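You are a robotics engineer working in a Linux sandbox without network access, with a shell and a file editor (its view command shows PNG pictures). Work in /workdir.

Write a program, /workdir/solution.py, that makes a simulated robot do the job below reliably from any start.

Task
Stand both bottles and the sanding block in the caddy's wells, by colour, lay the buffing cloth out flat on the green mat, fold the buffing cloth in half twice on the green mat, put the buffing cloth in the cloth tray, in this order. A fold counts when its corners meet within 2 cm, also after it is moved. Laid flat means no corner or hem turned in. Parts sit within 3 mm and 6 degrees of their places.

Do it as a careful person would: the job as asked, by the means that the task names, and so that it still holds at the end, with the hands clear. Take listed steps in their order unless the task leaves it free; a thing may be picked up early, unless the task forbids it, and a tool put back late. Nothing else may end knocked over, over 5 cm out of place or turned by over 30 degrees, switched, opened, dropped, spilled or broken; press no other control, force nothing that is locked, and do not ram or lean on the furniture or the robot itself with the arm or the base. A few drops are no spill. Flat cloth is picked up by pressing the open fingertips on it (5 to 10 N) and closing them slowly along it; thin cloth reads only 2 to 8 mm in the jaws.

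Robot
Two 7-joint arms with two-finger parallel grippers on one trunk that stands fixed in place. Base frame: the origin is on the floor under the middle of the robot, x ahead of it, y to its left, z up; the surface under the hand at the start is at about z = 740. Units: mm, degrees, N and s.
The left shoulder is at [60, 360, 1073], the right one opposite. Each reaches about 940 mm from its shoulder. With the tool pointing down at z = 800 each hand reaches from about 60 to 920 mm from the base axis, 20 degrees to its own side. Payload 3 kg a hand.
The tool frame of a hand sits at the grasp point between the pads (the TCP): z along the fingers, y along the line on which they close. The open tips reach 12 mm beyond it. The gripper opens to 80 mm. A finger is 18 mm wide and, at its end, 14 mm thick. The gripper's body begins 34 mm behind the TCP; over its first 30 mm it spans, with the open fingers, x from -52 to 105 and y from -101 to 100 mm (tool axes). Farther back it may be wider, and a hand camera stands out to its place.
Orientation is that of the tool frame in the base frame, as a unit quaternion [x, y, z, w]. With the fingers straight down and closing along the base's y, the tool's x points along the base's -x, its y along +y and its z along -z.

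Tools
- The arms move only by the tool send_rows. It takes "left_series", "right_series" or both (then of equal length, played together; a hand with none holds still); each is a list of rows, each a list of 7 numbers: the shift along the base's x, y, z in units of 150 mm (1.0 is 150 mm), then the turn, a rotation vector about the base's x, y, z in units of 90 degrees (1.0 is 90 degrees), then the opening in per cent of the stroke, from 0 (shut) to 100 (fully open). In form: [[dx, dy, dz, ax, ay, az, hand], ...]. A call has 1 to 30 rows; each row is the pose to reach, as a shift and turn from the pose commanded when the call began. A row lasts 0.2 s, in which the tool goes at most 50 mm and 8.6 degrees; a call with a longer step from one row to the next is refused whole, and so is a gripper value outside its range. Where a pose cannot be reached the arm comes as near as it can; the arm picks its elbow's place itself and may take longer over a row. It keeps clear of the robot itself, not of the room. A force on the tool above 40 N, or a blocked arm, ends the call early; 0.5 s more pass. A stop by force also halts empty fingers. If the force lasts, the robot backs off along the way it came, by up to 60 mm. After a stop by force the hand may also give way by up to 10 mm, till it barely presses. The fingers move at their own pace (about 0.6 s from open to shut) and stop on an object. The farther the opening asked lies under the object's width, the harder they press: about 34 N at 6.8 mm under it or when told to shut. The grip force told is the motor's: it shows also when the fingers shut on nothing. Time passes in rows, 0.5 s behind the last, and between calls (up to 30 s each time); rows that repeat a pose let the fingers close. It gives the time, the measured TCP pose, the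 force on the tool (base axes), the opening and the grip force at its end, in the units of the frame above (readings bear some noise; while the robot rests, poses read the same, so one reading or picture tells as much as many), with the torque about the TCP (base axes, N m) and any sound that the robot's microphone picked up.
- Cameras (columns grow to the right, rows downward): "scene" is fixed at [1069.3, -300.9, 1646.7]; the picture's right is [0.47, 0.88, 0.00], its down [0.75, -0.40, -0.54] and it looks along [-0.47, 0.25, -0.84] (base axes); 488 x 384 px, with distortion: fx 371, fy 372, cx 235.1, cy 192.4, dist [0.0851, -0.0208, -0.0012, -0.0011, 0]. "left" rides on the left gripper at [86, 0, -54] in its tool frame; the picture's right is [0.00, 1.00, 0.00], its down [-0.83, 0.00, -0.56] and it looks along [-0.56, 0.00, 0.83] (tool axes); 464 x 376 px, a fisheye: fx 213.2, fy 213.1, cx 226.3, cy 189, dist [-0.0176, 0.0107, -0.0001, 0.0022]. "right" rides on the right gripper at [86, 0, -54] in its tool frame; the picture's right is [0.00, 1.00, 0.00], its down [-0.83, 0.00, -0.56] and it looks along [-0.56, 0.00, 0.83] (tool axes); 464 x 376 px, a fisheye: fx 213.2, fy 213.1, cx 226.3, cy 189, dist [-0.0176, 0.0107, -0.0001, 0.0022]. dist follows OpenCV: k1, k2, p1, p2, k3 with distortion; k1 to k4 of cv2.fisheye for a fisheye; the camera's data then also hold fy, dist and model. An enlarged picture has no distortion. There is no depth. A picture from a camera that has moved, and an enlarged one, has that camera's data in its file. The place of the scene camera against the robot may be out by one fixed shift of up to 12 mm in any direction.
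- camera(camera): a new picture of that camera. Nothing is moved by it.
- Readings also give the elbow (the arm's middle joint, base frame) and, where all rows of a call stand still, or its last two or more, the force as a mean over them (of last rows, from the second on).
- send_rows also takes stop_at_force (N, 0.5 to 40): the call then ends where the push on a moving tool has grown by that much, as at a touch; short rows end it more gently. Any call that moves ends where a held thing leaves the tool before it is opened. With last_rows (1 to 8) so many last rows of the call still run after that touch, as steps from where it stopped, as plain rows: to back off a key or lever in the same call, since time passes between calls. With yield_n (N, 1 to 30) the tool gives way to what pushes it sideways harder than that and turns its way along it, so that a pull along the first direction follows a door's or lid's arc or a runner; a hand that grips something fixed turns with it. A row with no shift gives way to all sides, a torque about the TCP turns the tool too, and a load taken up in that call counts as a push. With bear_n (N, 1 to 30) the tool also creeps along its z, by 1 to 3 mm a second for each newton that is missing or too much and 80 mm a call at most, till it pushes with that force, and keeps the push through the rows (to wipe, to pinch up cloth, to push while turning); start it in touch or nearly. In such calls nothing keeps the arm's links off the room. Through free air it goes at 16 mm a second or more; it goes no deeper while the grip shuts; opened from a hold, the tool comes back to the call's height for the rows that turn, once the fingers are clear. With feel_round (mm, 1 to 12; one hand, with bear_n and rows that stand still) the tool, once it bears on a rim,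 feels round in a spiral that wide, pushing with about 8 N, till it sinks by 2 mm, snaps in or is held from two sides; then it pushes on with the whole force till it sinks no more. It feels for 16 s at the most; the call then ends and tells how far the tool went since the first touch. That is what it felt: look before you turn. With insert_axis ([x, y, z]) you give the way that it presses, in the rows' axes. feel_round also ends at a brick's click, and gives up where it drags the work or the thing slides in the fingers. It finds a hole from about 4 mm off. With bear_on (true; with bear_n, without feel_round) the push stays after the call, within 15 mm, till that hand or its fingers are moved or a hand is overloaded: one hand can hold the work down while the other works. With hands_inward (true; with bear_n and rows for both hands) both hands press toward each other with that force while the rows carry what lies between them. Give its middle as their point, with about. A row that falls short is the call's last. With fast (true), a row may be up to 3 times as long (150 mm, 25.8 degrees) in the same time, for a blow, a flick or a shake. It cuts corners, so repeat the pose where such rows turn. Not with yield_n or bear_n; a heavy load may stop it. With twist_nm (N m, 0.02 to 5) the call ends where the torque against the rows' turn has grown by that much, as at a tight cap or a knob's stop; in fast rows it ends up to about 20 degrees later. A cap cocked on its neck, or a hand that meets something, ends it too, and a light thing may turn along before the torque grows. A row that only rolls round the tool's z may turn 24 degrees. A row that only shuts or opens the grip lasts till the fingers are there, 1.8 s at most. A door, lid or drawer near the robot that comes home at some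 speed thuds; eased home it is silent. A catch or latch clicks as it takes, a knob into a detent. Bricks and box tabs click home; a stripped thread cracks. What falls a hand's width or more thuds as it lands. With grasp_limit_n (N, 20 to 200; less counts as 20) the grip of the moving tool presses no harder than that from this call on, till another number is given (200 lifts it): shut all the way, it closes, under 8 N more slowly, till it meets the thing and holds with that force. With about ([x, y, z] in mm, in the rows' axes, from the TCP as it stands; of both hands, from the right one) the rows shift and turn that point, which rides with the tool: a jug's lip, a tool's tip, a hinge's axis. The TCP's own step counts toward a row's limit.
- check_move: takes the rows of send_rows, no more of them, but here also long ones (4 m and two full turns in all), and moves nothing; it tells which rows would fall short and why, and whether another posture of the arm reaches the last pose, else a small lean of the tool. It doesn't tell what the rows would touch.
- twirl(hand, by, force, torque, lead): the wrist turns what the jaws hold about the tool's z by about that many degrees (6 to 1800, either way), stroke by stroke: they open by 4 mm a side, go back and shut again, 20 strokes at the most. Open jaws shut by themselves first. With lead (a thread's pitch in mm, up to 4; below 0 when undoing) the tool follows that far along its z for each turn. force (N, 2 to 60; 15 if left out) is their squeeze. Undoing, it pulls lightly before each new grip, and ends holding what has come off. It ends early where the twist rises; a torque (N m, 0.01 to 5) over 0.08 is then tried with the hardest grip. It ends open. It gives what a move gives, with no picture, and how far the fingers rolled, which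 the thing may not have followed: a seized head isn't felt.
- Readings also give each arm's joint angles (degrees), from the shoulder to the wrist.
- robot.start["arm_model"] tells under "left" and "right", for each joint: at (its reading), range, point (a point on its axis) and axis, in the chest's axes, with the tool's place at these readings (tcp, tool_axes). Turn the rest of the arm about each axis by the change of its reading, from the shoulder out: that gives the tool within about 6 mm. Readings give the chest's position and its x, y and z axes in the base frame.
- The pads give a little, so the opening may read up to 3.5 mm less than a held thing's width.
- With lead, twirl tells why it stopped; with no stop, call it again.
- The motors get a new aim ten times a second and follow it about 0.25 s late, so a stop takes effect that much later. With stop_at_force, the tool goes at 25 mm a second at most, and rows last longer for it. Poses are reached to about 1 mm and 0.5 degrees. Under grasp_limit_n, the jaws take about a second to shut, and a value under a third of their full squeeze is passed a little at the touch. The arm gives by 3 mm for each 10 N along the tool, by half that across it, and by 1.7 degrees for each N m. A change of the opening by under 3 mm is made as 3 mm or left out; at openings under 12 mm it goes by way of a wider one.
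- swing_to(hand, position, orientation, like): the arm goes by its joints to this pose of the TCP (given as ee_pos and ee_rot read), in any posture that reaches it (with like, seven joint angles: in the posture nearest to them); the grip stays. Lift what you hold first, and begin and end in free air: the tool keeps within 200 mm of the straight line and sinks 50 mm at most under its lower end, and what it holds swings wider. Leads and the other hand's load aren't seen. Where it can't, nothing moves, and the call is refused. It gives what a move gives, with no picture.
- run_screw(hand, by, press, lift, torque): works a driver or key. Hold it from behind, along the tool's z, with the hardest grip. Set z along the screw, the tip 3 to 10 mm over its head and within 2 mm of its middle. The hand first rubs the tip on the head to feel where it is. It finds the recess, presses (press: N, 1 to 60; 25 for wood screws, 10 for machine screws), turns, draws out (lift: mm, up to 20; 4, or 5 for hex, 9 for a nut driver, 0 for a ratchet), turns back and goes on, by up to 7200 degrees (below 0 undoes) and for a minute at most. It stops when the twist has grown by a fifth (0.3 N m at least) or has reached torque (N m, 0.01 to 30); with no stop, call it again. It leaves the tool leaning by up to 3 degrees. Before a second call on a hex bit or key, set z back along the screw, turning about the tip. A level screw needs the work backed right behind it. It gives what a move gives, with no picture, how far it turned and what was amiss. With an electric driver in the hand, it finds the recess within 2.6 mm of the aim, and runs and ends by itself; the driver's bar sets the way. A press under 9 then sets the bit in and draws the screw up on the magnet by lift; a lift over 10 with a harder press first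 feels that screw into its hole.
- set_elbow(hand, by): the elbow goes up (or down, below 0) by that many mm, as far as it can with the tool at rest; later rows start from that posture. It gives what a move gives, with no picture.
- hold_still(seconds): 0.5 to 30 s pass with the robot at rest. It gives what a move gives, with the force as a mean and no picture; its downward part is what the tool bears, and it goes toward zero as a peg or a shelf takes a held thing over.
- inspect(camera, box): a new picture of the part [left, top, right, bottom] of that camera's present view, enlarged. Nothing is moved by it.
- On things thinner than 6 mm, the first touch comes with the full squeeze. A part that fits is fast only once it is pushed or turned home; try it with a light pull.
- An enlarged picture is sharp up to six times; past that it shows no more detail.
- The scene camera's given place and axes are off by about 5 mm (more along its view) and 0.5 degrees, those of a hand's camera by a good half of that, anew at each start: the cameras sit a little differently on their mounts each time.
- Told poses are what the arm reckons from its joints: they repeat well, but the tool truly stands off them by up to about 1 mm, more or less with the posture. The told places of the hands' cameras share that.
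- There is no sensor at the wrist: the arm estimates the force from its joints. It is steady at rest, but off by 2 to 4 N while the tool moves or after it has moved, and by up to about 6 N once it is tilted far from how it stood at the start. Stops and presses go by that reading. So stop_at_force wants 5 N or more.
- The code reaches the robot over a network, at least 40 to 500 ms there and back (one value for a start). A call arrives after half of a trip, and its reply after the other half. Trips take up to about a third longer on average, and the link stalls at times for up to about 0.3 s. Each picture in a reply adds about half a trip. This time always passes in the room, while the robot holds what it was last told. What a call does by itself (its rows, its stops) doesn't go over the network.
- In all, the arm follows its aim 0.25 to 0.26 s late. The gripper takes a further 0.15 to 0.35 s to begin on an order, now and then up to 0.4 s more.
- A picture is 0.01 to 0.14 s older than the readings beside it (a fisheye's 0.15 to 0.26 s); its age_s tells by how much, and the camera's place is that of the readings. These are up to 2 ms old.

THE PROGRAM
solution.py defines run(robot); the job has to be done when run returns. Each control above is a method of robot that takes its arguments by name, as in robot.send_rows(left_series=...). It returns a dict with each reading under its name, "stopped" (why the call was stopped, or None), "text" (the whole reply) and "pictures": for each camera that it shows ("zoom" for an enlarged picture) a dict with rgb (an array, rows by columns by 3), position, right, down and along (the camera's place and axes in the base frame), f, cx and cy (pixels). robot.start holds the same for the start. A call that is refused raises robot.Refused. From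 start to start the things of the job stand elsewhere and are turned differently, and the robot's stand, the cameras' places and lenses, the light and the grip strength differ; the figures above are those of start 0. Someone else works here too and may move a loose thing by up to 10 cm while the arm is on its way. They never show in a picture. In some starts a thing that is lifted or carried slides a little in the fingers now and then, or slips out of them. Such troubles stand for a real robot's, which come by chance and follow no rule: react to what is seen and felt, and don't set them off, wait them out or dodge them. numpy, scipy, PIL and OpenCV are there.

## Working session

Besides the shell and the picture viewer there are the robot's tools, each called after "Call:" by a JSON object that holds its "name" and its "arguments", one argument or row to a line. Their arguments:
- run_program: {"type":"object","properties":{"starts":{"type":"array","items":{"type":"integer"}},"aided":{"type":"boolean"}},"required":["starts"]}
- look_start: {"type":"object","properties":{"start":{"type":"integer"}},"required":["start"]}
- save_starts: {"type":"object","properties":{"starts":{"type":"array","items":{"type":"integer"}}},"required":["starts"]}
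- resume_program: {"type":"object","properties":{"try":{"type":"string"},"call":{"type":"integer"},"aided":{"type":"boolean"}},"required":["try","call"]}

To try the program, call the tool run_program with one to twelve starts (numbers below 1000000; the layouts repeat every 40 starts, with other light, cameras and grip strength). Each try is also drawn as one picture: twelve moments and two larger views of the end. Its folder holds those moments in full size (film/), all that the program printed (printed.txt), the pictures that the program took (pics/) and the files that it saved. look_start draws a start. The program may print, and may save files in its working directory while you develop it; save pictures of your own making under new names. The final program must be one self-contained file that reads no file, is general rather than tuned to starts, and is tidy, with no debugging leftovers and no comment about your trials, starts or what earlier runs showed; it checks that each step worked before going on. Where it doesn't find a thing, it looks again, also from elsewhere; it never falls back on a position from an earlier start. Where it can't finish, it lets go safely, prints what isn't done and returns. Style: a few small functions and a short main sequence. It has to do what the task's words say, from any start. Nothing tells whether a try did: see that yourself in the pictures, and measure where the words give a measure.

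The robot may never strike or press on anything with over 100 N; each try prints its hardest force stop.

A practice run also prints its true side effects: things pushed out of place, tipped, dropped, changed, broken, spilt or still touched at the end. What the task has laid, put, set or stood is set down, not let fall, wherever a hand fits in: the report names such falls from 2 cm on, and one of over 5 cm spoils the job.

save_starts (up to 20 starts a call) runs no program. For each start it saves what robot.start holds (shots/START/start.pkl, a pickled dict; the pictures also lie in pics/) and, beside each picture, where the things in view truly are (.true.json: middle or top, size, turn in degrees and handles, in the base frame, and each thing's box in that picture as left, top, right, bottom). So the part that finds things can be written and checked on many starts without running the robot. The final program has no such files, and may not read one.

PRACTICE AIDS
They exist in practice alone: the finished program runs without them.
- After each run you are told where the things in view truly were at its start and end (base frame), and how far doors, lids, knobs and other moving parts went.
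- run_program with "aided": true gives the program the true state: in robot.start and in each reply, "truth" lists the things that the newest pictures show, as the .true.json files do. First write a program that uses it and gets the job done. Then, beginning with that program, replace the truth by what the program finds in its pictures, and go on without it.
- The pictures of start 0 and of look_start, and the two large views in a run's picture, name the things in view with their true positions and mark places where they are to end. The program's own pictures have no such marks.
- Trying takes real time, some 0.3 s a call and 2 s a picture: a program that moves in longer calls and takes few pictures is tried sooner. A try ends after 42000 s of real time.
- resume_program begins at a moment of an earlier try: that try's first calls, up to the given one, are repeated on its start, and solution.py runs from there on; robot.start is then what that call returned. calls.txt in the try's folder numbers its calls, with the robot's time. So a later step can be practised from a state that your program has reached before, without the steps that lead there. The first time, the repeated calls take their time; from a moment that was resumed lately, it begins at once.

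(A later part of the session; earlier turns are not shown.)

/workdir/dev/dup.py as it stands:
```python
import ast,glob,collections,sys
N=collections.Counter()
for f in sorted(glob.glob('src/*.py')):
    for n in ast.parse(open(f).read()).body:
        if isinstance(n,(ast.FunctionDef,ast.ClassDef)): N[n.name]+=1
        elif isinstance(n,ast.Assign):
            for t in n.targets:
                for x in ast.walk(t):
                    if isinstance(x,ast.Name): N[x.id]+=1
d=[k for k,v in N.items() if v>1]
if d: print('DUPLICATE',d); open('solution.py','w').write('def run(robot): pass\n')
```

```bash
cd /workdir && ls && ls src && wc -l src/* && cat dev/b.sh && cat dev/final.py | head -80
```

```text
dev
old
pics
runs
shots
solution.py
src
src_bak116
src_bak123
src_bak151
src_bak162
src_bak170
src_bak176
src_bak179
src_bak184
src_bak192
src_bak197
start0
a_core.py
b_see.py
c1_partsee.py
c2_parts.py
d1_clothsee.py
d2_stack.py
e_hold.py
f_spread.py
g_fold.py
h_main.py
   293 src/a_core.py
   186 src/b_see.py
   228 src/c1_partsee.py
   235 src/c2_parts.py
   165 src/d1_clothsee.py
   119 src/d2_stack.py
   220 src/e_hold.py
   274 src/f_spread.py
   295 src/g_fold.py
    54 src/h_main.py
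  2069 total
#!/bin/bash
cd /workdir; cat $(ls src/[a-y]*.py) dev/dbg.py "$@" > solution.py; python3 -c "import solution"
python3 dev/dup.py
"""strip the debugging statements and write solution.py"""
import ast,glob,re,sys
s=''.join(open(f).read() for f in sorted(glob.glob('src/[a-y]*.py')))
L=s.split('\n'); drop=set(i for i,l in enumerate(L) if l.rstrip().endswith('# DBG'))
for n in ast.walk(ast.parse(s)):
    if isinstance(n,ast.Expr) and isinstance(n.value,ast.Call) and isinstance(n.value.func,ast.Name) and re.match(r'(log|dbg\w*|snap)$',n.value.func.id):
        drop|=set(range(n.lineno-1,n.end_lineno))
s='\n'.join(l for i,l in enumerate(L) if i not in drop).rstrip()+'\n'
out=sys.argv[1] if len(sys.argv)>1 else 'solution.py'
open(out,'w').write(s); t=ast.parse(s)
assert not re.search(r'dbg|DBG|Spy|[^.]log\(|truth|\.calls',s), re.findall(r'.*(?:dbg|DBG|Spy|[^.]log\(|truth|\.calls).*',s)
used={n.id for n in ast.walk(t) if isinstance(n,ast.Name) and isinstance(n.ctx,ast.Load)}|{n.attr for n in ast.walk(t) if isinstance(n,ast.Attribute) and isinstance(n.ctx,ast.Load)}
import builtins
defined=set(dir(builtins))|{n.name for n in ast.walk(t) if isinstance(n,(ast.FunctionDef,ast.ClassDef,ast.ExceptHandler))}|{n.id for n in ast.walk(t) if isinstance(n,ast.Name) and isinstance(n.ctx,ast.Store)}|{n.arg for n in ast.walk(t) if isinstance(n,ast.arg)}|{a.asname or a.name for n in ast.walk(t) if isinstance(n,(ast.Import,ast.ImportFrom)) for a in n.names}
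print('undefined',{n.id for n in ast.walk(t) if isinstance(n,ast.Name)}-defined)
print('unused',sorted(x for x in (defined-set(dir(builtins))|{n.attr for n in ast.walk(t) if isinstance(n,ast.Attribute) and isinstance(n.ctx,ast.Store)})-used if x))
for f in ast.walk(t):
    if isinstance(f,ast.FunctionDef):
        st={n.id for n in ast.walk(f) if isinstance(n,ast.Name) and isinstance(n.ctx,ast.Store)}|{a.arg for a in f.args.args}
        ld={n.id for n in ast.walk(f) if isinstance(n,ast.Name) and isinstance(n.ctx,ast.Load)}
        if st-ld-{'_','self'}: print('  ',f.name,st-ld-{'_','self'})
print(len(s.split('\n')),'lines; over 130:',sum(len(l)>130 for l in s.split('\n')))
```

```bash
cd /workdir && cat src/a_core.py src/h_main.py
```

```text
import itertools

import cv2
import numpy as np
from scipy import ndimage, optimize
from scipy.spatial.transform import Rotation as Rot

HANDS = ('left', 'right')
SIDE = {'left': 1, 'right': -1}
OTHER = {'left': 'right', 'right': 'left'}
SHOULDER = {h: np.array([60.0, 360.0 * SIDE[h], 1073.0]) for h in HANDS}
UPPER_ARM, FOREARM = 327.0, 393.0
ARM_SPAN = 703.0        # shoulder to wrist, a little short of the stretched arm
TIP = 12.0              # fingertips beyond the TCP
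BENCH = 740.0
MAT, MAT_SIZE = 742.0, (380.0, 400.0)
CLOTH = 296.0           # side of the square cloth
HALF = CLOTH / 2
TRAY_SIZE, TRAY_FLOOR, TRAY_RIM = 210.0, 744.0, 765.0
OVER, CLEAR = 900.0, 1190.0     # TCP heights above the filled caddy, and above everything on the bench
LENS = np.array([86.0, 0.0, -54.0])     # hand camera in the tool frame
BODY = np.array([[(-23, -102, -105), (23, 102, -34)],       # boxes round the gripper, its camera and the wrist
                 [(-53, -24, -105), (105, 24, -49)], [(-62, -62, -280), (62, 62, -105)]])
NOTHING = np.zeros((1, 3))      # a set of obstacles that is in nobody's way


class Failed(Exception):
    """A step could not be done."""


def require(condition, problem):
    if not condition:
        raise Failed(problem)


# ---------------------------------------------------------------- geometry

def first(entry):
    return entry[0]


def norm(v):
    return float(np.linalg.norm(v))


def unit(v):
    return np.asarray(v, float) / (norm(v) + 1e-9)


def wrap(angle, period=360):
    return (angle + period / 2) % period - period / 2


def heading(v):
    return float(np.degrees(np.arctan2(v[1], v[0])))


def way(angle):
    return np.array([np.cos(np.radians(angle)), np.sin(np.radians(angle))])


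def left_of(v):
    return np.array([-v[1], v[0]])


class Rect:
    """A rectangle on the bench; its axis u points away from the robot, v to the left."""

    def __init__(self, centre, angle, size):
        quarter = round(angle / 90)
        self.centre, self.angle = np.asarray(centre[:2], float), angle - 90 * quarter
        self.size = np.array(size[::-1] if quarter % 2 else size, float)
        self.axes = np.array([way(self.angle), way(self.angle + 90)])

    def at(self, u, v):
        return self.centre + np.array([u, v]) @ self.axes

    def local(self, xy):
        return (np.asarray(xy) - self.centre) @ self.axes.T

    def inset(self, xy):
        """How far inside the border points lie."""
        return (self.size / 2 - np.abs(self.local(xy))).min(-1)


def pose(xy, z, yaw=0.0, lean=(0, 0), gap=80.0):
    """A hand's pose: place, turn about the vertical, the way the fingers lean (degrees), opening."""
    return np.array([xy[0], xy[1], z, yaw, lean[0], lean[1], gap], float)


def changed(q, xy=None, z=None, yaw=None, lean=None, gap=None):
    q = q.copy()
    for where, value in ((slice(0, 2), xy), (2, z), (3, yaw), (slice(4, 6), lean), (6, gap)):
        if value is not None:
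            q[where] = value
    return q


def tool_rot(q):
    return (Rot.from_rotvec([q[5], -q[4], 0], degrees=True) * Rot.from_euler('z', q[3], degrees=True)
            * Rot.from_quat([0, 1, 0, 0]))


def finger_way(q):
    tilt = np.radians(np.hypot(q[4], q[5]))
    return np.array([*unit(q[4:6]) * np.sin(tilt), -np.cos(tilt)])


def outward(hand, xy):
    return unit(np.asarray(xy[:2]) - SHOULDER[hand][:2])


def nearer_hand(xy):
    return 'left' if xy[1] > 0 else 'right'


def stretch(hand, q):
    """Distance from the shoulder to the wrist that a pose needs."""
    axis = finger_way(q)
    v = q[:3] - 207 * axis - SHOULDER[hand]
    along = v @ axis
    return float(np.hypot(along, norm(v - along * axis) - 88))


def wrist_bend(hand, q):
    """Angle between the forearm and the fingers; near zero the wrist would have to spin round."""
    lean = q[4:6] @ outward(hand, q)
    wrist = [norm(q[:2] - SHOULDER[hand][:2]), q[2] - SHOULDER[hand][2]] + 207 * way(90 + lean) - 88 * way(lean)
    cosine = (norm(wrist) ** 2 + FOREARM ** 2 - UPPER_ARM ** 2) / (2 * norm(wrist) * FOREARM)
    return 78 + heading(wrist) - np.degrees(np.arccos(min(cosine, 1))) - lean


def body_height(q):
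    """How high the lowest point of the hand, fingers apart, is over the bench."""
    return q[2] - BENCH + (BODY * tool_rot(q).as_matrix()[2]).min(1).sum(1).min()


def leaned_out(hand, q, span=ARM_SPAN):
    """The pose with the fingers leaning outward as far as the arm's length calls for, and lifted if it has to be."""
    best = q
    for extra in range(1, 60):
        if stretch(hand, best) <= span:
            break
        trial = changed(q, lean=q[4:6] + extra * outward(hand, q))
        if stretch(hand, trial) > stretch(hand, best):
            break
        best = trial
    return q if best is q else changed(best, z=q[2] + max(0, 8 - body_height(best)))


def easy_yaw(hand, xy):
    """The yaw at which the last joint is in the middle of its range."""
    return heading(outward(hand, xy)) - 45 * SIDE[hand]


def yaw_for(hand, xy, yaw, period=360):
    return easy_yaw(hand, xy) + wrap(yaw - easy_yaw(hand, xy), period)


def clearance(q, points):
    """How near the hand comes to any of the points and, fingers apart, to the bench."""
    local = (points - q[:3]) @ tool_rot(q).as_matrix()
    local[:, 1] = np.abs(local[:, 1])
    pad = q[6] / 2
    boxes = np.array([[(-9, pad, -12), (9, pad + 15, TIP)], [(-12, pad, -34), (12, pad + 28, -12)], *BODY])
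    outside = np.maximum(boxes[:, None, 0] - local, local - boxes[:, None, 1])
    return float(min(body_height(q), (np.linalg.norm(np.maximum(outside, 0), axis=2) + np.minimum(outside.max(2), 0)).min()))


def awkwardness(hand, q, obstacles):
    """A cost that is small for a roomy pose in easy reach, and over 100 for one that cannot be taken."""
    room, far = clearance(q, obstacles), stretch(hand, q)
    twist = abs(q[3] - easy_yaw(hand, q))
    return (max(0, 20 - room) + 30 * max(0, 6 - room) + 0.2 * max(0, far - ARM_SPAN + 25) + 20 * max(0, far - ARM_SPAN)
            + 0.02 * twist + 4 * max(0, twist - 140) + 2 * max(0, 18 - wrist_bend(hand, q)))


# ---------------------------------------------------------------- the arms

def row(position, rotation, q):
    """The row that takes a hand from a position and rotation to a pose."""
    return [*((q[:3] - position) / 150).tolist(), *((tool_rot(q) * rotation.inv()).as_rotvec(degrees=True) / 90).tolist(),
            float(np.clip(q[6] / 0.8, 0, 100))]


class Rig:
    """Moves the hands through absolute poses and keeps the newest readings."""

    def __init__(self, robot):
        self.robot = robot
        self.read = robot.start
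        self.mount = {h: np.zeros(6) for h in HANDS}
        self.obstacles, self.slack = NOTHING, 0
        self.aim = {h: self.measured(h, min(self.opening(h), 80.0)) for h in HANDS}

    def pos(self, hand):
        return np.array(self.read[hand + '_ee_pos'], float)

    def rot(self, hand):
        return Rot.from_quat(self.read[hand + '_ee_rot'])

    def opening(self, hand):
        return float(self.read[hand + '_opening'])

    def measured(self, hand, gap):
        p, axis = self.pos(hand), self.rot(hand).apply([0, 0, 1])
        q = pose(p, p[2], 0, unit(axis[:2]) * np.degrees(np.arccos(np.clip(-axis[2], -1, 1))), gap)
        roll = (tool_rot(q).inv() * self.rot(hand)).as_rotvec(degrees=True)[2]
        return changed(q, yaw=yaw_for(hand, p, -roll))

    def trace(self, ways, step, span):
        """Poses, one a row, along straight lines through each hand's waypoints."""
        now = {h: self.measured(h, self.aim[h][6]) for h in ways}
        rows = {h: [] for h in ways}
        for i in range(max(len(w) for w in ways.values())):
            goal = {h: w[min(i, len(w) - 1)] for h, w in ways.items()}
            part = np.linspace(0, 1, 41)
            fine = {h: np.array([leaned_out(h, now[h] + (goal[h] - now[h]) * t, span) if t else now[h] for t in part])
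                    for h in ways}
            cost = np.full(40, 1e-4)
            for path in fine.values():
                d = np.diff(path, axis=0)
                turn = np.hypot(d[:, 3], np.hypot(d[:, 4], d[:, 5])) + 0.3 * np.hypot(d[:, 4], d[:, 5])
                cost = np.maximum(cost, np.maximum(np.linalg.norm(d[:, :3], axis=1) / step, turn / 7.8))
            run = np.r_[0, np.cumsum(cost)]
            marks = np.linspace(0, run[-1], int(np.ceil(run[-1])) + 1)[1:]
            for h, path in fine.items():
                rows[h] += list(np.array([np.interp(marks, run, column) for column in path.T]).T)
                now[h] = path[-1]
        return rows

    def move(self, ways, step=45.0, hold=0, exact=False, **options):
        """ways: {hand: [pose, ...]}. Unless exact, far hands lean outward. Returns why it was stopped, or None."""
        rows = {h: r + [r[-1]] * hold for h, r in self.trace(ways, step, np.inf if exact else ARM_SPAN).items()}
        for h in ways:
            least = min(1, clearance(self.measured(h, self.aim[h][6]), self.obstacles) - 1)
            if min(clearance(q, self.obstacles) for q in rows[h]) < least:
                log('  NO ROOM', h, min(rows[h], key=lambda q: clearance(q, self.obstacles)).round().tolist())
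                return 'no room'
        base = {h: (self.pos(h), self.rot(h)) for h in ways}
        self.aim.update({h: w[-1].copy() for h, w in ways.items()})
        for begin in range(0, len(next(iter(rows.values()))), 30):
            series = {}
            for h in ways:
                part, (p, r) = rows[h][begin:begin + 30], base[h]
                series[h + '_series'] = [row(p, r, q) for q in part]
                base[h] = (part[-1][:3], tool_rot(part[-1]))
            self.read = self.robot.send_rows(**series, **options)
            if self.read['stopped'] or any(norm(self.pos(h) - base[h][0]) > 9 for h in ways):
                return self.read['stopped'] or 'out of reach'
        return None

    def rise(self, hand, z):
        return self.move({hand: [changed(self.measured(hand, self.aim[hand][6]), z=z)]}, step=25, exact=True)

    def settle(self, hand, elbow=0):
        """In free air, swings an arm that is wound up or short of its aim into a plain posture,
        with the elbow this far inward."""
        joints, q = self.read[hand + '_joint angles'], leaned_out(hand, self.aim[hand])
        if abs(joints[2] + elbow) > 18 or abs(joints[4]) > 80 or norm(self.pos(hand) - q[:3]) > 9:
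            out = heading(outward(hand, q))
            plain = [elbow - SIDE[hand] * out, joints[1], -elbow, joints[3], 0, 70, float(SIDE[hand] * (q[3] - out))]
            t = self.read['t']  # DBG
            try:
                self.read = self.robot.swing_to(hand=hand, position=q[:3].tolist(),
                                                orientation=tool_rot(q).as_quat().tolist(), like=plain)
            except self.robot.Refused:
                self.aim[hand] = self.measured(hand, q[6])
            log('settle', hand, joints, '->', self.read[hand + '_joint angles'], round(self.read['t'] - t, 1), self.read['stopped'])

    def grip(self, hands, gaps, **options):
        """Takes the fingers through these openings, a row each, with the hands at rest."""
        rows = [[0, 0, 0, 0, 0, 0, float(g / 0.8)] for g in gaps]
        self.read = self.robot.send_rows(**{h + '_series': rows for h in hands}, **options)
        for h in hands:
            self.aim[h][6] = gaps[-1]
        return self.read['stopped']


def parked(hand):
    return pose((440, 420 * SIDE[hand]), CLEAR)


def park(rig, hands=HANDS):
    rig.move({h: [changed(rig.aim[h], z=max(rig.aim[h][2], OVER)), parked(h)] for h in hands})
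    for hand in hands:
        rig.settle(hand)


def make_way(rig, hand):
    """Parks the other hand, unless it is parked. This one draws back with it, as it may stand in its way."""
    if norm(rig.aim[OTHER[hand]][:3] - parked(OTHER[hand])[:3]) > 1:
        park(rig)


# ---------------------------------------------------------------- the job

ATTEMPTS = 8


def find_tray(rig, tray, caddy):
    """Looks where the tray stands now, and notes its rim and the caddy as the things to keep clear of."""
    cam = look_down(rig, nearer_hand(tray.centre), tray.centre, 230)
    tray = find_sheet([cam], 'blue', TRAY_SIZE, TRAY_RIM - 3) or survey(rig, tray)[1]
    rim = [[*tray.at(*p), TRAY_RIM] for t in np.linspace(-105, 105, 15) for edge in (-105, 105) for p in ((t, edge), (edge, t))]
    rig.obstacles = np.vstack([caddy, rim])
    log('tray', (tray.centre - rig.robot.T['cloth tray_top']['top'][:2]).round(), round(wrap(tray.angle - rig.robot.T['cloth tray_top']['yaw'], 90)))
    return tray


def do_cloth(rig, mat, tray, caddy):
    """Spreads the cloth, folds it twice and stows it. Where a step goes wrong, it is spread anew."""
    side, open_corner = int(np.sign(mat.local(tray.centre)[1])), None
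    for attempt in range(ATTEMPTS):
        rig.slack, tray = attempt, find_tray(rig, tray, caddy)
        sheet = spread_cloth(rig, mat, tray, open_corner)
        dbg_flat(rig, mat, sheet, side)
        try:
            open_corner = mat.at(-190, -side * HALF)
            corners = lay_half_over(rig, mat, sheet, side, *place_for_folds(mat, rig.obstacles, side))
            folded = fold_again(rig, mat, *corners[::side])
            tray = find_tray(rig, tray, caddy)
            open_corner = tray.at(-HALF / 2, -side * HALF / 2)
            stow(rig, mat, tray, *folded)
            dbg_done(rig)
            return
        except Failed as problem:
            dbg_failed(rig, problem)
            put_down(rig, mat)
            if attempt == ATTEMPTS - 1:
                raise


def run(robot):
    robot = Spy(robot)  # DBG
    rig = Rig(robot)
    robot.rig = rig  # DBG
    try:
        mat, tray = survey(rig)
        rig.obstacles = caddy = fill_caddy(rig, mat, tray)
        for hand in HANDS:
            mat = measure_mat(rig, hand, mat)
        rig.mat_dbg = (mat.centre, mat.angle, mat.size)  # DBG
        do_cloth(rig, mat, tray, caddy)
    except (Failed, robot.Refused) as problem:
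        print('The job is not done:', problem)
    park(rig)
```

```bash
cd /workdir && cat src/e_hold.py src/f_spread.py
```

```text
# ---------------------------------------------------------------- holding the cloth

FINGER = 13.0           # thickness of a fingertip
SHY = 5.0               # a scoop's outer fingertip lands this far off the edge


def holds(rig, hands):
    return all(rig.opening(h) > 0.8 for h in hands)


def tipped(q, lean):
    """The pose with the whole hand turned about a level axis."""
    turned_to = Rot.from_rotvec([lean[1], -lean[0], 0], degrees=True) * tool_rot(q)
    axis = turned_to.apply([0, 0, 1])
    q = changed(q, lean=unit(axis[:2]) * np.degrees(np.arccos(np.clip(-axis[2], -1, 1))))
    return changed(q, yaw=q[3] - (tool_rot(q).inv() * turned_to).as_rotvec(degrees=True)[2])


def resting(q, floor):
    """The pose at the height at which the lowest edge of the fingertips is on a floor."""
    return changed(q, z=floor + np.abs(tool_rot(q).as_matrix()[2]) @ [9, q[6] / 2 + FINGER, TIP])


def pair_poses(middle, z, angle, width, lean=(0, 0), splay=22.0):
    """Both hands, shut, on a line that runs at this angle from the right one to the left one, cameras outward.
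    Hands that are close lean apart."""
    splay = np.clip((220 - width) / 5, 0, splay)
    return {h: tipped(pose(middle + SIDE[h] * width / 2 * way(angle), z, angle - 90 - 90 * SIDE[h],
                           -SIDE[h] * splay * way(angle), 0), lean) for h in HANDS}


def strain(poses, obstacles, exact=False):
    """The awkwardness of one hand's pose or of both, with what it costs to have one hand behind the other."""
    taken = {h: q if exact else leaned_out(h, q) for h, q in poses.items()}
    cost = sum(awkwardness(h, q, obstacles) + 0.3 * norm(q[4:6] - poses[h][4:6]) + q[2] - poses[h][2]
               for h, q in taken.items())
    if len(poses) > 1:
        left, right = poses['left'], poses['right']
        limit = 98 - 0.085 * (left[0] + right[0] - 1200) - 0.03 * (left[2] - MAT)
        cost += 0.16 * max(0, abs(wrap(heading(left - right) - 90)) + 28 - limit) ** 2
    return cost


def room(poses, obstacles):
    return min(clearance(q, obstacles) for q in poses.values())


def carry(rig, stations, **how):
    """Takes the holding hands through stations of poses. Tells whether they got there with the cloth."""
    stopped = rig.move({h: [s[h] for s in stations] for h in stations[0]}, **{'step': 30, **how})
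    return not stopped and holds(rig, stations[0])


def swing(middle, angle, goal, goal_angle, z, width):
    return [pair_poses(middle + (goal - middle) * t, z, angle + (goal_angle - angle) * t, width)
            for t in np.linspace(0, 1, 2 + int(abs(goal_angle - angle) / 8))]


def touch_down(rig, spots, depth):
    """Sets the open fingertips gently on the mat, or on cloth that is at most this deep."""
    for h in spots:
        make_way(rig, h)
    if (rig.move({h: [changed(rig.aim[h], z=max(rig.aim[h][2], OVER)), changed(q, z=OVER)] for h, q in spots.items()})
            or rig.move({h: [resting(q, MAT + 70), resting(q, MAT + depth + 14), resting(q, MAT + depth + 4)]
                         for h, q in spots.items()}, step=30, exact=True)):
        return False
    for h, q in spots.items():
        rig.move({h: [resting(q, MAT - 1.5)]}, step=1.4, exact=True, stop_at_force=12)
    for h, q in spots.items():
        rig.grip([h], [q[6]] * 2, bear_n=7)
    log('  pressed', [(round(float(rig.pos(h)[2] - resting(q, MAT)[2]), 1), rig.read[h + '_ft_force'][2], round(float(rig.rot(h).inv().apply(rig.read[h + '_moment'])[0]), 2)) for h, q in spots.items()])
    return True


def shut(rig, hands):
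    """Closes the fingers slowly, and eases their press on the mat as they meet. Tells whether they hold the cloth."""
    for _ in range(3):
        gap = min(rig.opening(h) for h in hands)
        if gap < 22 or not rig.grip(hands, np.linspace(gap - 6, 12, int(gap / 7))):
            break
    rig.read = rig.robot.send_rows(**{h + '_series': [[0, 0, up / 150, 0, 0, 0, 0] for up in (1, 2, 2, 2.5, 3, 3)]
                                      for h in hands}, grasp_limit_n=30)
    if rig.read['stopped']:
        rig.grip(hands, [0])
    for h in hands:
        rig.aim[h] = rig.measured(h, 0)
    log('  shut', [rig.opening(h) for h in hands], 'call', rig.robot.calls)
    return holds(rig, hands)


def pinch(rig, spots, depth):
    """Presses the open fingertips on the cloth and closes them along it, which raises a ridge in its top layer."""
    return touch_down(rig, spots, depth) and shut(rig, spots)


def scooping(q, inward, depth, gap):
    """From the pose in which the fingers end shut: the one at this opening that has the inner fingertip
    on cloth of this depth and the outer one on the mat."""
    slope = depth / (FINGER + max(gap, 20))
    q = tipped(changed(q, xy=q[:2] - gap / 2 * inward, gap=gap), np.degrees(slope) * inward)
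    return changed(q, z=MAT + depth - slope * gap / 2 + np.abs(tool_rot(q).as_matrix()[2]) @ [9, 0, TIP])


def level(rig, hand, inward):
    """Tilts a hand till both fingertips bear alike. Returns how much higher the inner one is."""
    gap = rig.aim[hand][6]
    for _ in range(5):
        rig.grip([hand], [gap] * 3, bear_n=14)
        force = np.array(rig.read[hand + '_ft_force'])
        moment = 1000 * np.array(rig.read[hand + '_moment']) + np.cross([0, 0, TIP], force)
        bias = moment[:2] @ left_of(inward) / max(force[2], 3) / (gap + FINGER) * 2
        log('  level', hand, round(bias, 2))
        if abs(bias) < 0.42:
            break
        turn = 0.7 * np.clip(bias, -1, 1) * left_of(inward) / 90
        rig.read = rig.robot.send_rows(**{hand + '_series': [[0, 0, 0, *turn.tolist(), 0, gap / 0.8]]})
    axis = rig.rot(hand).apply([0, 1, 0])
    return axis[2] * np.sign(axis[:2] @ inward) * (gap + FINGER)


def slide(rig, paths, ease=0.0):
    """Takes hands that press on the cloth through poses, counted from where they are. The fingers lag, so they are a row ahead."""
    rig.read = rig.robot.send_rows(**{
        h + '_series': [row(path[0][:3], tool_rot(path[0]), changed(a, z=a[2] + ease, gap=b[6]))
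                        for a, b in zip(path, path[1:] + path[-1:])] for h, path in paths.items()})
    for h, path in paths.items():
        rig.aim[h] = rig.measured(h, path[-1][6])


def pin(rig, spots, inward, depth, gap):
    """Sets the inner fingertip of each hand on the cloth and the outer one beside its edge. Returns the cloth's depths."""
    if touch_down(rig, {h: scooping(q, inward, depth, gap) for h, q in spots.items()}, 3):
        return {h: level(rig, h, inward) for h in spots}
    return None


def gather(rig, spots, inward, depths, gap):
    """Slides the outer fingertips along the mat up to the pinning ones, which takes all layers at the edge."""
    slide(rig, {h: [scooping(q, inward, depths[h], g) for g in np.linspace(gap, 12, int(gap / 4))] for h, q in spots.items()}, 1.5)
    return shut(rig, spots)


def scoop(rig, spots, inward, depth, gap):
    depths = pin(rig, spots, inward, depth, gap)
    return depths and gather(rig, spots, inward, depths, gap)


def quick_scoop(rig, spots, inward, depth, gap):
    """A scoop without levelling, for a hem whose corners need not stay neat."""
    paths = {h: [scooping(q, inward, depth, g) for g in np.linspace(gap, 12, int(gap / 5))] for h, q in spots.items()}
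    if not touch_down(rig, {h: path[0] for h, path in paths.items()}, 3):
        return False
    log('  depth old', gap)
    rig.read = rig.robot.send_rows(**{h + '_series': [row(path[0][:3], tool_rot(path[0]), q) for q in path[1:]]
                                      for h, path in paths.items()})
    return shut(rig, spots)


def smooth(rig, edge, inward, depth):
    """Unrolls an edge that is curled up: the inner fingertip pins the cloth, while the outer one sweeps over it."""
    def sweep(hand, turn, lean):
        q = pose(xy, 0, yaw_for(hand, xy, heading(inward) + turn), lean * left_of(inward))
        path = [resting(tipped(changed(q, xy=xy - gap / 2 * inward, gap=gap), -2.3 * inward), MAT) for gap in np.linspace(12, 78, 10)]
        return max(awkwardness(hand, p, rig.obstacles) for p in path[::3]) + abs(lean) + 5 * (hand != nearer_hand(xy)), hand, path

    xy = edge + 70 * inward
    cost, hand, path = min(itertools.starmap(sweep, itertools.product(HANDS, (90, -90), (0, 15, -15, 30, -30))), key=first)
    log('  smooth', hand, edge.round(), round(cost))
    if cost < 140:
        if touch_down(rig, {hand: path[0]}, depth + 3):
            slide(rig, {hand: path})
        rig.rise(hand, MAT + 70)


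def nudge(rig, xy, inward, floor, firm, light=np.zeros(2)):
    """Slides what lies at a point along under the shut fingertips, with a firm stroke and then with a light one."""
    firm = firm * 35 / max(35, norm(firm))
    options = [(awkwardness(h, q, rig.obstacles) + tilt + turn % 180 / 9 + 9 * (h != nearer_hand(xy)), h, q)
               for h in HANDS for turn in range(0, 360, 90) for tilt in (0, 15, 30)
               for q in [resting(pose(xy, 0, yaw_for(h, xy, heading(inward) + turn), tilt * outward(h, xy), 0), floor)]]
    cost, hand, q = min(options, key=lambda o: o[0] + 0.02 * abs(o[2][3] - rig.aim[o[1]][3]))
    if cost > 250:
        return
    make_way(rig, hand)
    if not (rig.move({hand: [changed(rig.aim[hand], z=max(rig.aim[hand][2], OVER)), changed(q, z=OVER)]})
            or rig.move({hand: [changed(q, z=q[2] + 30), changed(q, z=q[2] + 9)]}, step=30, hold=1, exact=True)):
        f0 = rig.read[hand + '_ft_force'][2]  # DBG
        rig.move({hand: [changed(q, z=q[2] + 1)]}, step=0.9, exact=True, stop_at_force=5)
        log('  nudge', firm.round(), light.round(), round(rig.pos(hand)[2] - q[2], 1), f0, rig.read[hand + '_ft_force'][2])
        slide(rig, {hand: [changed(q, xy=start + t * stroke, z=q[2] + up) for start, stroke, up in ((xy, firm, 0), (xy + firm, light, 2.5))
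                           for t in np.linspace(0, 1, 3 + int(norm(stroke) / 4))]}, -1.2)
    rig.rise(hand, floor + 80)
    rig.aim[hand][6] = 80


def let_go(rig, hands, gap=30):
    """Opens the fingers and draws them back."""
    gap = max(gap, *(rig.aim[h][6] for h in hands))
    rig.grip(hands, [gap, gap])
    ways = {}
    for h in hands:
        q = rig.measured(h, gap)
        q[:3] -= 40 * finger_way(q)
        ways[h] = [q, changed(q, z=q[2] + 60)]
    rig.move(ways, step=25)


def put_down(rig, mat):
    """Lowers whatever still hangs in a hand onto the mat and lets go."""
    for hand in sorted(HANDS, key=lambda h: (holds(rig, [h]), h == nearer_hand(mat.centre))):
        if rig.aim[hand][6] < 1:
            q = rig.measured(hand, 0)
            if holds(rig, [hand]) and q[2] > MAT + 60 and rig.aim[OTHER[hand]][6] > 1:
                rig.move({h: [changed(rig.aim[h], xy=rig.pos(h)[:2] + [0, 70 * SIDE[h]], z=rig.pos(h)[2])] for h in HANDS})
                park(rig, [OTHER[hand]])
                q = changed(q, xy=mat.at(*np.clip(mat.local(q[:2]), -80, 40)), lean=(0, 0))
                rig.move({hand: [q, changed(q, z=MAT + 60)]}, step=30)
            let_go(rig, [hand])


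# ---------------------------------------------------------------- spreading the cloth

TIP_GAP = 56.0          # opening for a pinch at a point of the outline
HEM_GAP, HEM_DEPTH = 38.0, 1.3      # scoop at a hem
END = 16                # from a corner to the middle of a scoop, along the hem
SPARE = 42              # the same for a whole hem: a grip would leave the corners curled
WIDTH = CLOTH - 2 * SPARE


class Hem:
    """A straight stretch of the outline that begins at a corner, with the two points at which it would be lifted.
    The side runs anticlockwise if sense is 1."""

    def __init__(self, side, sense, length, whole, cost):
        self.holds = a, b = side[[SPARE, length - SPARE] if whole else [END, length - (END if length > 110 else 8)]]
        self.tip, self.whole, self.cost, self.spots = side[0], whole, cost, None
        self.middle, self.width, self.inward = (a + b) / 2, norm(b - a), sense * left_of(unit(b - a))
        self.angle = 90 + wrap(heading(b - a) - 90, 180)
        self.facing = np.sign(-self.inward @ left_of(way(self.angle)))


def likely_hems(view, quad):
    """The sides of a cloth that is nearly open; else the straight edges that cast little shadow, unlike folds."""
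    if quad.matches(CLOTH - 6, CLOTH - 6, 32):
        for i in range(4):
            a, b = quad.corners[i - 1], quad.corners[i]
            length = int(norm(b - a))
            side = view.outline[np.linalg.norm(np.linspace(a, b, length)[:, None] - view.outline, axis=2).argmin(1)]
            yield Hem(side, 1, length, True, 60 + 2 * (CLOTH - length + norm(side[0] - a) + norm(side[-1] - b)))
    for corner, k in itertools.product(view.corners, (0, 1)):
        side = corner.sides[k]
        far = min(view.corners, key=lambda c: norm(c.tip - side[:int(CLOTH)][-1]))
        span = norm(far.tip - corner.tip)
        bulge = np.abs((side[:int(span) + 1] - corner.tip) @ left_of(unit(far.tip - corner.tip))).max()
        whole = CLOTH - 24 < span < CLOTH + 12 and bulge < 16
        length = int(span) if whole else min(corner.lengths[k], int(CLOTH))
        light = corner.lights[k][8:max(length - 15, 25)].mean()
        if length >= 100 and light > 0.885 and (corner.doubt < 60 or length > 200):
            cost = 0.6 * (CLOTH - length) + 1500 * max(0, 0.95 - light) + corner.doubt + (far.doubt if whole else 80)
            yield Hem(side, 1 - 2 * k, length, whole, cost)


def trailing_hems(view, held):
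    """The two edges, straight or not, at the corner that trailed behind when the cloth was drawn out to this point."""
    corner = max(view.corners, key=lambda c: norm(c.tip - held))
    for k, length in itertools.product((0, 1), (115, 145, 175)):
        side = corner.sides[k]
        bulge = np.abs((side[:length] - corner.tip) @ left_of(unit(side[length] - corner.tip))).max()
        shade = 1 - corner.lights[k][8:length - 15].mean()
        yield Hem(side, 1 - 2 * k, length, False, 200 + 2 * bulge + 200 * shade + 1.5 * max(0, 380 - norm(corner.tip - held)))


def step_cost(mat, points):
    """What it costs to have fingertips slide where they could catch the mat's edge."""
    return np.interp(mat.inset(points), (-60, -42, 12, 28), (0, 40, 40, 0)).sum()


def hem_grasp(mat, obstacles, middle, inward, width):
    """The cost and the poses, if there are any, of a scoop with both hands at a hem; they tilt along it where that helps."""
    angle, best = 90 + wrap(heading(inward), 180), (200, None)
    for tilt in (0, 7, -7, 16, -16, 26, -26):
        if best[0] > 25 + abs(tilt):
            spots = pair_poses(middle + (HEM_GAP - SHY) * inward, MAT + 15, angle, width, tilt * way(angle))
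            cost = max(strain({h: scooping(q, inward, HEM_DEPTH, gap) for h, q in spots.items()}, obstacles, True)
                       for gap in (HEM_GAP, 0))
            best = (cost + abs(tilt), spots) if cost < min(130, best[0] - abs(tilt)) else best
    return best[0] + step_cost(mat, [middle + s * width / 2 * way(angle) for s in (1, -1)]), best[1]


def hem_options(mat, view, obstacles, held):
    for hem in itertools.chain(likely_hems(view, Quad(view.outline)), () if held is None else trailing_hems(view, held)):
        cost, hem.spots = hem_grasp(mat, obstacles, hem.middle, hem.inward, hem.width)
        if hem.spots:
            yield cost + hem.cost, hem


def trail_stations(centre, lead, angle, drag, width):
    """Lays a cloth that hangs by its hem, from the lower edge on. Dragging that edge unrolls what is tucked under it."""
    return [pair_poses(centre + run * lead, MAT + z, angle, width) for run, z in
            ((-150 - drag, 320), (-150 - drag, 285), (-125 - drag, 255), (112, 22))]


def overhang(mat, centre, angle, size):
    """How far a rectangle of cloth would stick out over the mat's edge; below zero it lies within."""
    return -mat.inset(put(box_body(*size, 0, 0), [*centre, 0, angle])[:, :2]).min()


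def edge_cost(mat, centre, angle):
    return np.interp(overhang(mat, centre, angle, (CLOTH, CLOTH)), (-40, -10, 10, 100), (0, 25, 130, 300))


def easiest_lay(lays, width, obstacles):
    return min(lays, key=lambda lay: lay[0] + sum(strain(s, obstacles) for s in trail_stations(*lay[1], width)[::3]))[1]


def next_hem_cost(mat, obstacles, centre, out):
    """How hard it would be to take the hem on one side of a cloth that lies open round a point."""
    aside = np.abs(mat.local(put(box_body(CLOTH, CLOTH, 0, 0), [*centre, 0, heading(out)])[:, :2])[:, 1]).max()
    return (1.5 * hem_grasp(mat, obstacles, centre + (HALF + 10) * out, -out, WIDTH)[0] + max(0, aside - 200)
            + 0.1 * norm(centre - mat.centre))


def square_lays(mat, hem):
    """Ways to lay the cloth out on the mat by a whole hem, the same side up."""
    for angle, u, v, drag in itertools.product(mat.angle + np.arange(30, 151, 15), (0, -15, -30), (-35, 0, 35), (10, 35, 70)):
        if 40 < angle < 140:
            yield edge_cost(mat, mat.at(u, v), angle) + 0.5 * (70 - drag), (mat.at(u, v), hem.facing * left_of(way(angle)), angle, drag)


def turning_lays(mat, obstacles):
    """Ways to turn the cloth over by a whole hem, so that the opposite hem can be taken next."""
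    for angle, u, v in itertools.product(mat.angle + np.array([75, 90, 105]), (0, -15, -35, -110, -140), (-50, -25, 0, 25, 50)):
        cost = next_hem_cost(mat, obstacles, mat.at(u, v), way(angle + 90)) + edge_cost(mat, mat.at(u, v), angle)
        yield cost, (mat.at(u, v), way(angle - 90), angle, 70)


def slanting_lays(mat, obstacles, hem):
    """Ways to lay the cloth by part of a hem so that the held corner's other hem, which hangs straight, can be taken next."""
    for angle, u, v in itertools.product((38, 52, 128, 142), (0, -50, -100, -140), (-40, 0, 40)):
        out = way(angle) * np.sign((hem.holds[0] - hem.middle) @ way(hem.angle))
        cost = next_hem_cost(mat, obstacles, mat.at(u, v), out)
        for side in (1, -1):
            yield cost + 40 * (side != hem.facing), (mat.at(u, v) + (HALF - norm(hem.tip - hem.middle)) * out, side * left_of(way(angle)), angle, 25)


def trail_by_hem(rig, hem, centre, lead, angle, drag):
    """Scoops up a hem at two points, lifts the cloth clear and lays it down again."""
    lift = [pair_poses(hem.middle + 60 * hem.inward, MAT + 150, hem.angle, hem.width),
            *swing(hem.middle + 90 * hem.inward, hem.angle, centre - (150 + drag) * lead, angle, MAT + 320, hem.width)]
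    return (quick_scoop(rig, hem.spots, hem.inward, HEM_DEPTH, HEM_GAP) and carry(rig, lift, step=35, hold=5)
            and carry(rig, trail_stations(centre, lead, angle, drag, hem.width)[1:]))


def lane_cost(mat, obstacles, centre, angle):
    """How hard it would be to take the hems that may show once the cloth is drawn out along a line."""
    cost = 2 * max(0, np.abs(mat.local([centre + s * 200 * way(angle) for s in (1, -1)])[:, 1]).max() - 185)
    cost += 4 * max(0, 125 - np.linalg.norm(obstacles - [*(centre + 180 * way(angle)), MAT + 90], axis=1).min())
    for side, (run, slant, length, chance) in itertools.product((1, -1), ((-190, 45, 130, 0.4), (190, 165, CLOTH, 0.2))):
        along = way(angle + side * slant)
        middle = centre + run * way(angle) + length / 2 * along
        cost += chance * hem_grasp(mat, obstacles, middle, side * np.sign(run) * left_of(along), min(length - 2 * END, WIDTH))[0]
    return cost + 0.1 * norm(centre - mat.centre)


def pinch_points(view, sideways):
    """Places for a pinch at the corners of the outline, with the way inward and a cost. Far and thin corners cost least."""
    for c in view.corners:
        inset = np.clip(20 / np.tan(np.radians(c.sharpness / 2)), 20, 35) if sideways else 22
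        yield c.tip + inset * c.inward, c.inward, max(0, c.sharpness - 90) - norm(c.tip - view.centre) - 300 * np.mean(c.light)


def tip_options(mat, view, obstacles, lane, variant):
    """Ways to lift the cloth by one point of its outline and to draw it along a lane, so that its farthest corner
    trails behind. The variants differ in how it is pinched and how it is turned as it hangs."""
    lead = way(lane[1])
    start = lane[0] - 210 * lead
    for (xy, inward, extra), hand, flip in itertools.product(pinch_points(view, variant % 2), HANDS, (0, 180)):
        turn = flip + 90 * (variant % 2)
        yaw = yaw_for(hand, xy, heading(inward) + turn)
        cost, spot = min(((awkwardness(hand, q, obstacles) + norm(q[4:6]), q) for q in
                          (resting(pose(xy, 0, yaw, tilt * way(yaw), TIP_GAP), MAT) for tilt in (0, 20, -20))), key=first)
        top = pose(start, MAT + 440, yaw_for(hand, lane[0], heading(-lead) + turn + 55 * (variant // 2 % 3)), gap=0)
        path = [changed(spot, xy=xy + 60 * inward, z=MAT + 260, gap=0), top, changed(top, z=top[2] - 45),
                changed(top, xy=start + 50 * lead, z=top[2] - 85), changed(top, xy=start + 390 * lead, z=MAT + 35)]
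        cost += sum(strain({hand: q}, obstacles) + max(0, -SIDE[hand] * q[1] - 100) for q in path[1::3])
        yield cost + extra + step_cost(mat, [xy]), (hand, spot, path)


def trail_by_tip(rig, hand, spot, path):
    stations = [{hand: q} for q in path]
    return pinch(rig, {hand: spot}, 10) and carry(rig, stations[:2], step=45, hold=5) and carry(rig, stations[2:])


def lies_flat(mat, view, slack):
    quad, on_mat = Quad(view.outline), np.mean(mat.inset(view.plan.points[view.mask.ravel(), :2]) > 0)
    return quad.matches(CLOTH, CLOTH, 14) and quad.blunt < 10.5 + slack and min(on_mat, view.area / CLOTH ** 2) > 0.965


def rolled_edges(view, quad):
    """The curled corners and rolled hems of an open cloth: a point of the edge and the way inward for each."""
    curls, distances = view.curls(), np.linalg.norm(quad.corners[:, None] - view.outline, axis=2)
    found = [(c, quad.inward(c)) for c, d in zip(quad.corners, distances) if d.min() > 8 and curls[d < d.min() + 14].max() > 0.17]
    for i in np.argsort(-curls)[:np.sum(curls > 0.2)]:
        middle = min(quad.middles, key=lambda m: norm(m - view.outline[i]))
        inward = unit(quad.centre - middle)
        edge = middle + np.clip((view.outline[i] - middle) @ left_of(inward), 26 - HALF, HALF - 26) * left_of(inward)
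        if all(norm(edge - other) > 60 for other, _ in found):
            found.append((edge, inward))
    return found[:4]


def slack_lines(view, quad):
    """The lines across an open cloth that waves have shortened most: by how much, and their two ends."""
    lines = []
    for k, share in itertools.product((0, 1), (0.09, 0.5, 0.91)):
        c = np.roll(quad.corners, k, axis=0)
        a, b = (view.outline[np.linalg.norm(view.outline - p, axis=1).argmin()] for p in c[[0, 3]] + share * (c[[1, 2]] - c[[0, 3]]))
        lines.append((CLOTH - norm(b - a), a, b))
    log('  slack', [round(line[0]) for line in lines])
    return [line for line in sorted(lines, key=first, reverse=True)[:3] if line[0] > 7]


def unroll_edges(rig, view, quad):
    edges = rolled_edges(view, quad)
    for edge, inward in edges:
        smooth(rig, edge, inward, HEM_DEPTH)
    return edges


def draw_out_waves(rig, view, quad):
    lines = slack_lines(view, quad)
    for slack, a, b in lines:
        for end, inward in ((a, unit(b - a)), (b, unit(a - b))):
            nudge(rig, end + 24 * inward, inward, MAT, -min(slack + 3, 22) * inward)
    return lines


def smooth_out(rig, mat, tray, view):
    """Mends the small flaws of a cloth that is nearly flat. Returns a new view of it."""
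    for turn, mend in enumerate((unroll_edges, draw_out_waves) * 2):
        quad = Quad(view.outline)
        if (not quad.matches(CLOTH - 10, CLOTH - 10, 36) or mat.inset(quad.middles).min() < -15
                or turn > 1 and lies_flat(mat, view, 0)):
            break
        dbg_smooth(rig, view, quad)
        if mend(rig, view, quad):
            view = find_cloth(rig, mat, tray)
            dbg(rig, 'topc', view)
    return view


def spread_cloth(rig, mat, tray, corner=None):
    """Lifts and lays the cloth till it lies flat on the mat. A folded cloth is first taken at its open corner.
    Returns its sides."""
    obstacles = rig.obstacles
    lanes = sorted(((mat.at(u, v), mat.angle + turn) for u in (0, -60, -120, -170) for v in (-50, 0, 50)
                    for turn in range(-90, 91, 30)), key=lambda lane: lane_cost(mat, obstacles, *lane))
    missed, drawn_to, by_tip, by_hem, by_whole = [], None, 0, 0 if corner is None else 99, 0

    def penalty(xy):
        return 170 * sum(norm(xy[:2] - m[:2]) < 45 for m in missed) + (0 if corner is None or by_tip else 9 * norm(xy[:2] - corner))

    for attempt in range(60):
        require(len(missed) < 16, 'the cloth cannot be lifted')
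        view = find_cloth(rig, mat, tray)
        dbg(rig, 'top', view)
        view = smooth_out(rig, mat, tray, view)
        dbg_round(rig)
        if lies_flat(mat, view, attempt / 10):
            return Quad(view.outline)
        cost, hem = min(((c + penalty(h.middle), h) for c, h in hem_options(mat, view, obstacles, drawn_to)), key=first, default=(np.inf, None))
        by_hem += 1
        if cost > 330 + 5 * attempt or by_hem > (16 if view.area > 0.8 * CLOTH ** 2 else 3):
            lane = lanes[by_tip % 3]
            hand, spot, path = min(tip_options(mat, view, obstacles, lane, by_tip), key=lambda o: o[0] + penalty(o[1][1]))[1]
            log('  -> tip', '.', mat.local(lane[0]).round(), round(lane[1] - mat.angle))
            done, place, by_tip, by_hem, by_whole = trail_by_tip(rig, hand, spot, path), spot, by_tip + 1, 0, 0
        else:
            by_whole = (by_whole + 1) % 3 if hem.whole else 0
            lays = slanting_lays(mat, obstacles, hem)
            if by_whole:
                lays = itertools.chain(square_lays(mat, hem), ((c + (600 if hem.facing > 0 else 120), lay) for c, lay in turning_lays(mat, obstacles)))
            lay = easiest_lay(lays, hem.width, obstacles)
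            log('  ->', ('slant', 'SQUARE', 'SQUARE')[by_whole], f'{cost:.0f}w{hem.width:.0f}', hem.middle.round(), round(hem.angle), mat.local(lay[0]).round(), round(heading(lay[1])), round(lay[2]), lay[3])
            done, place = trail_by_hem(rig, hem, *lay), hem.middle
        held = [rig.pos(h)[:2] for h in HANDS if rig.aim[h][6] < 1]
        if done:
            let_go(rig, [h for h in HANDS if rig.aim[h][6] < 1])
        drawn_to = held[0] if done and by_hem == 0 else None
        missed = (held if by_hem == 0 and by_tip % 4 != 1 else []) if done else missed + [place]
        put_down(rig, mat)
    raise Failed('the cloth does not lie flat')
```

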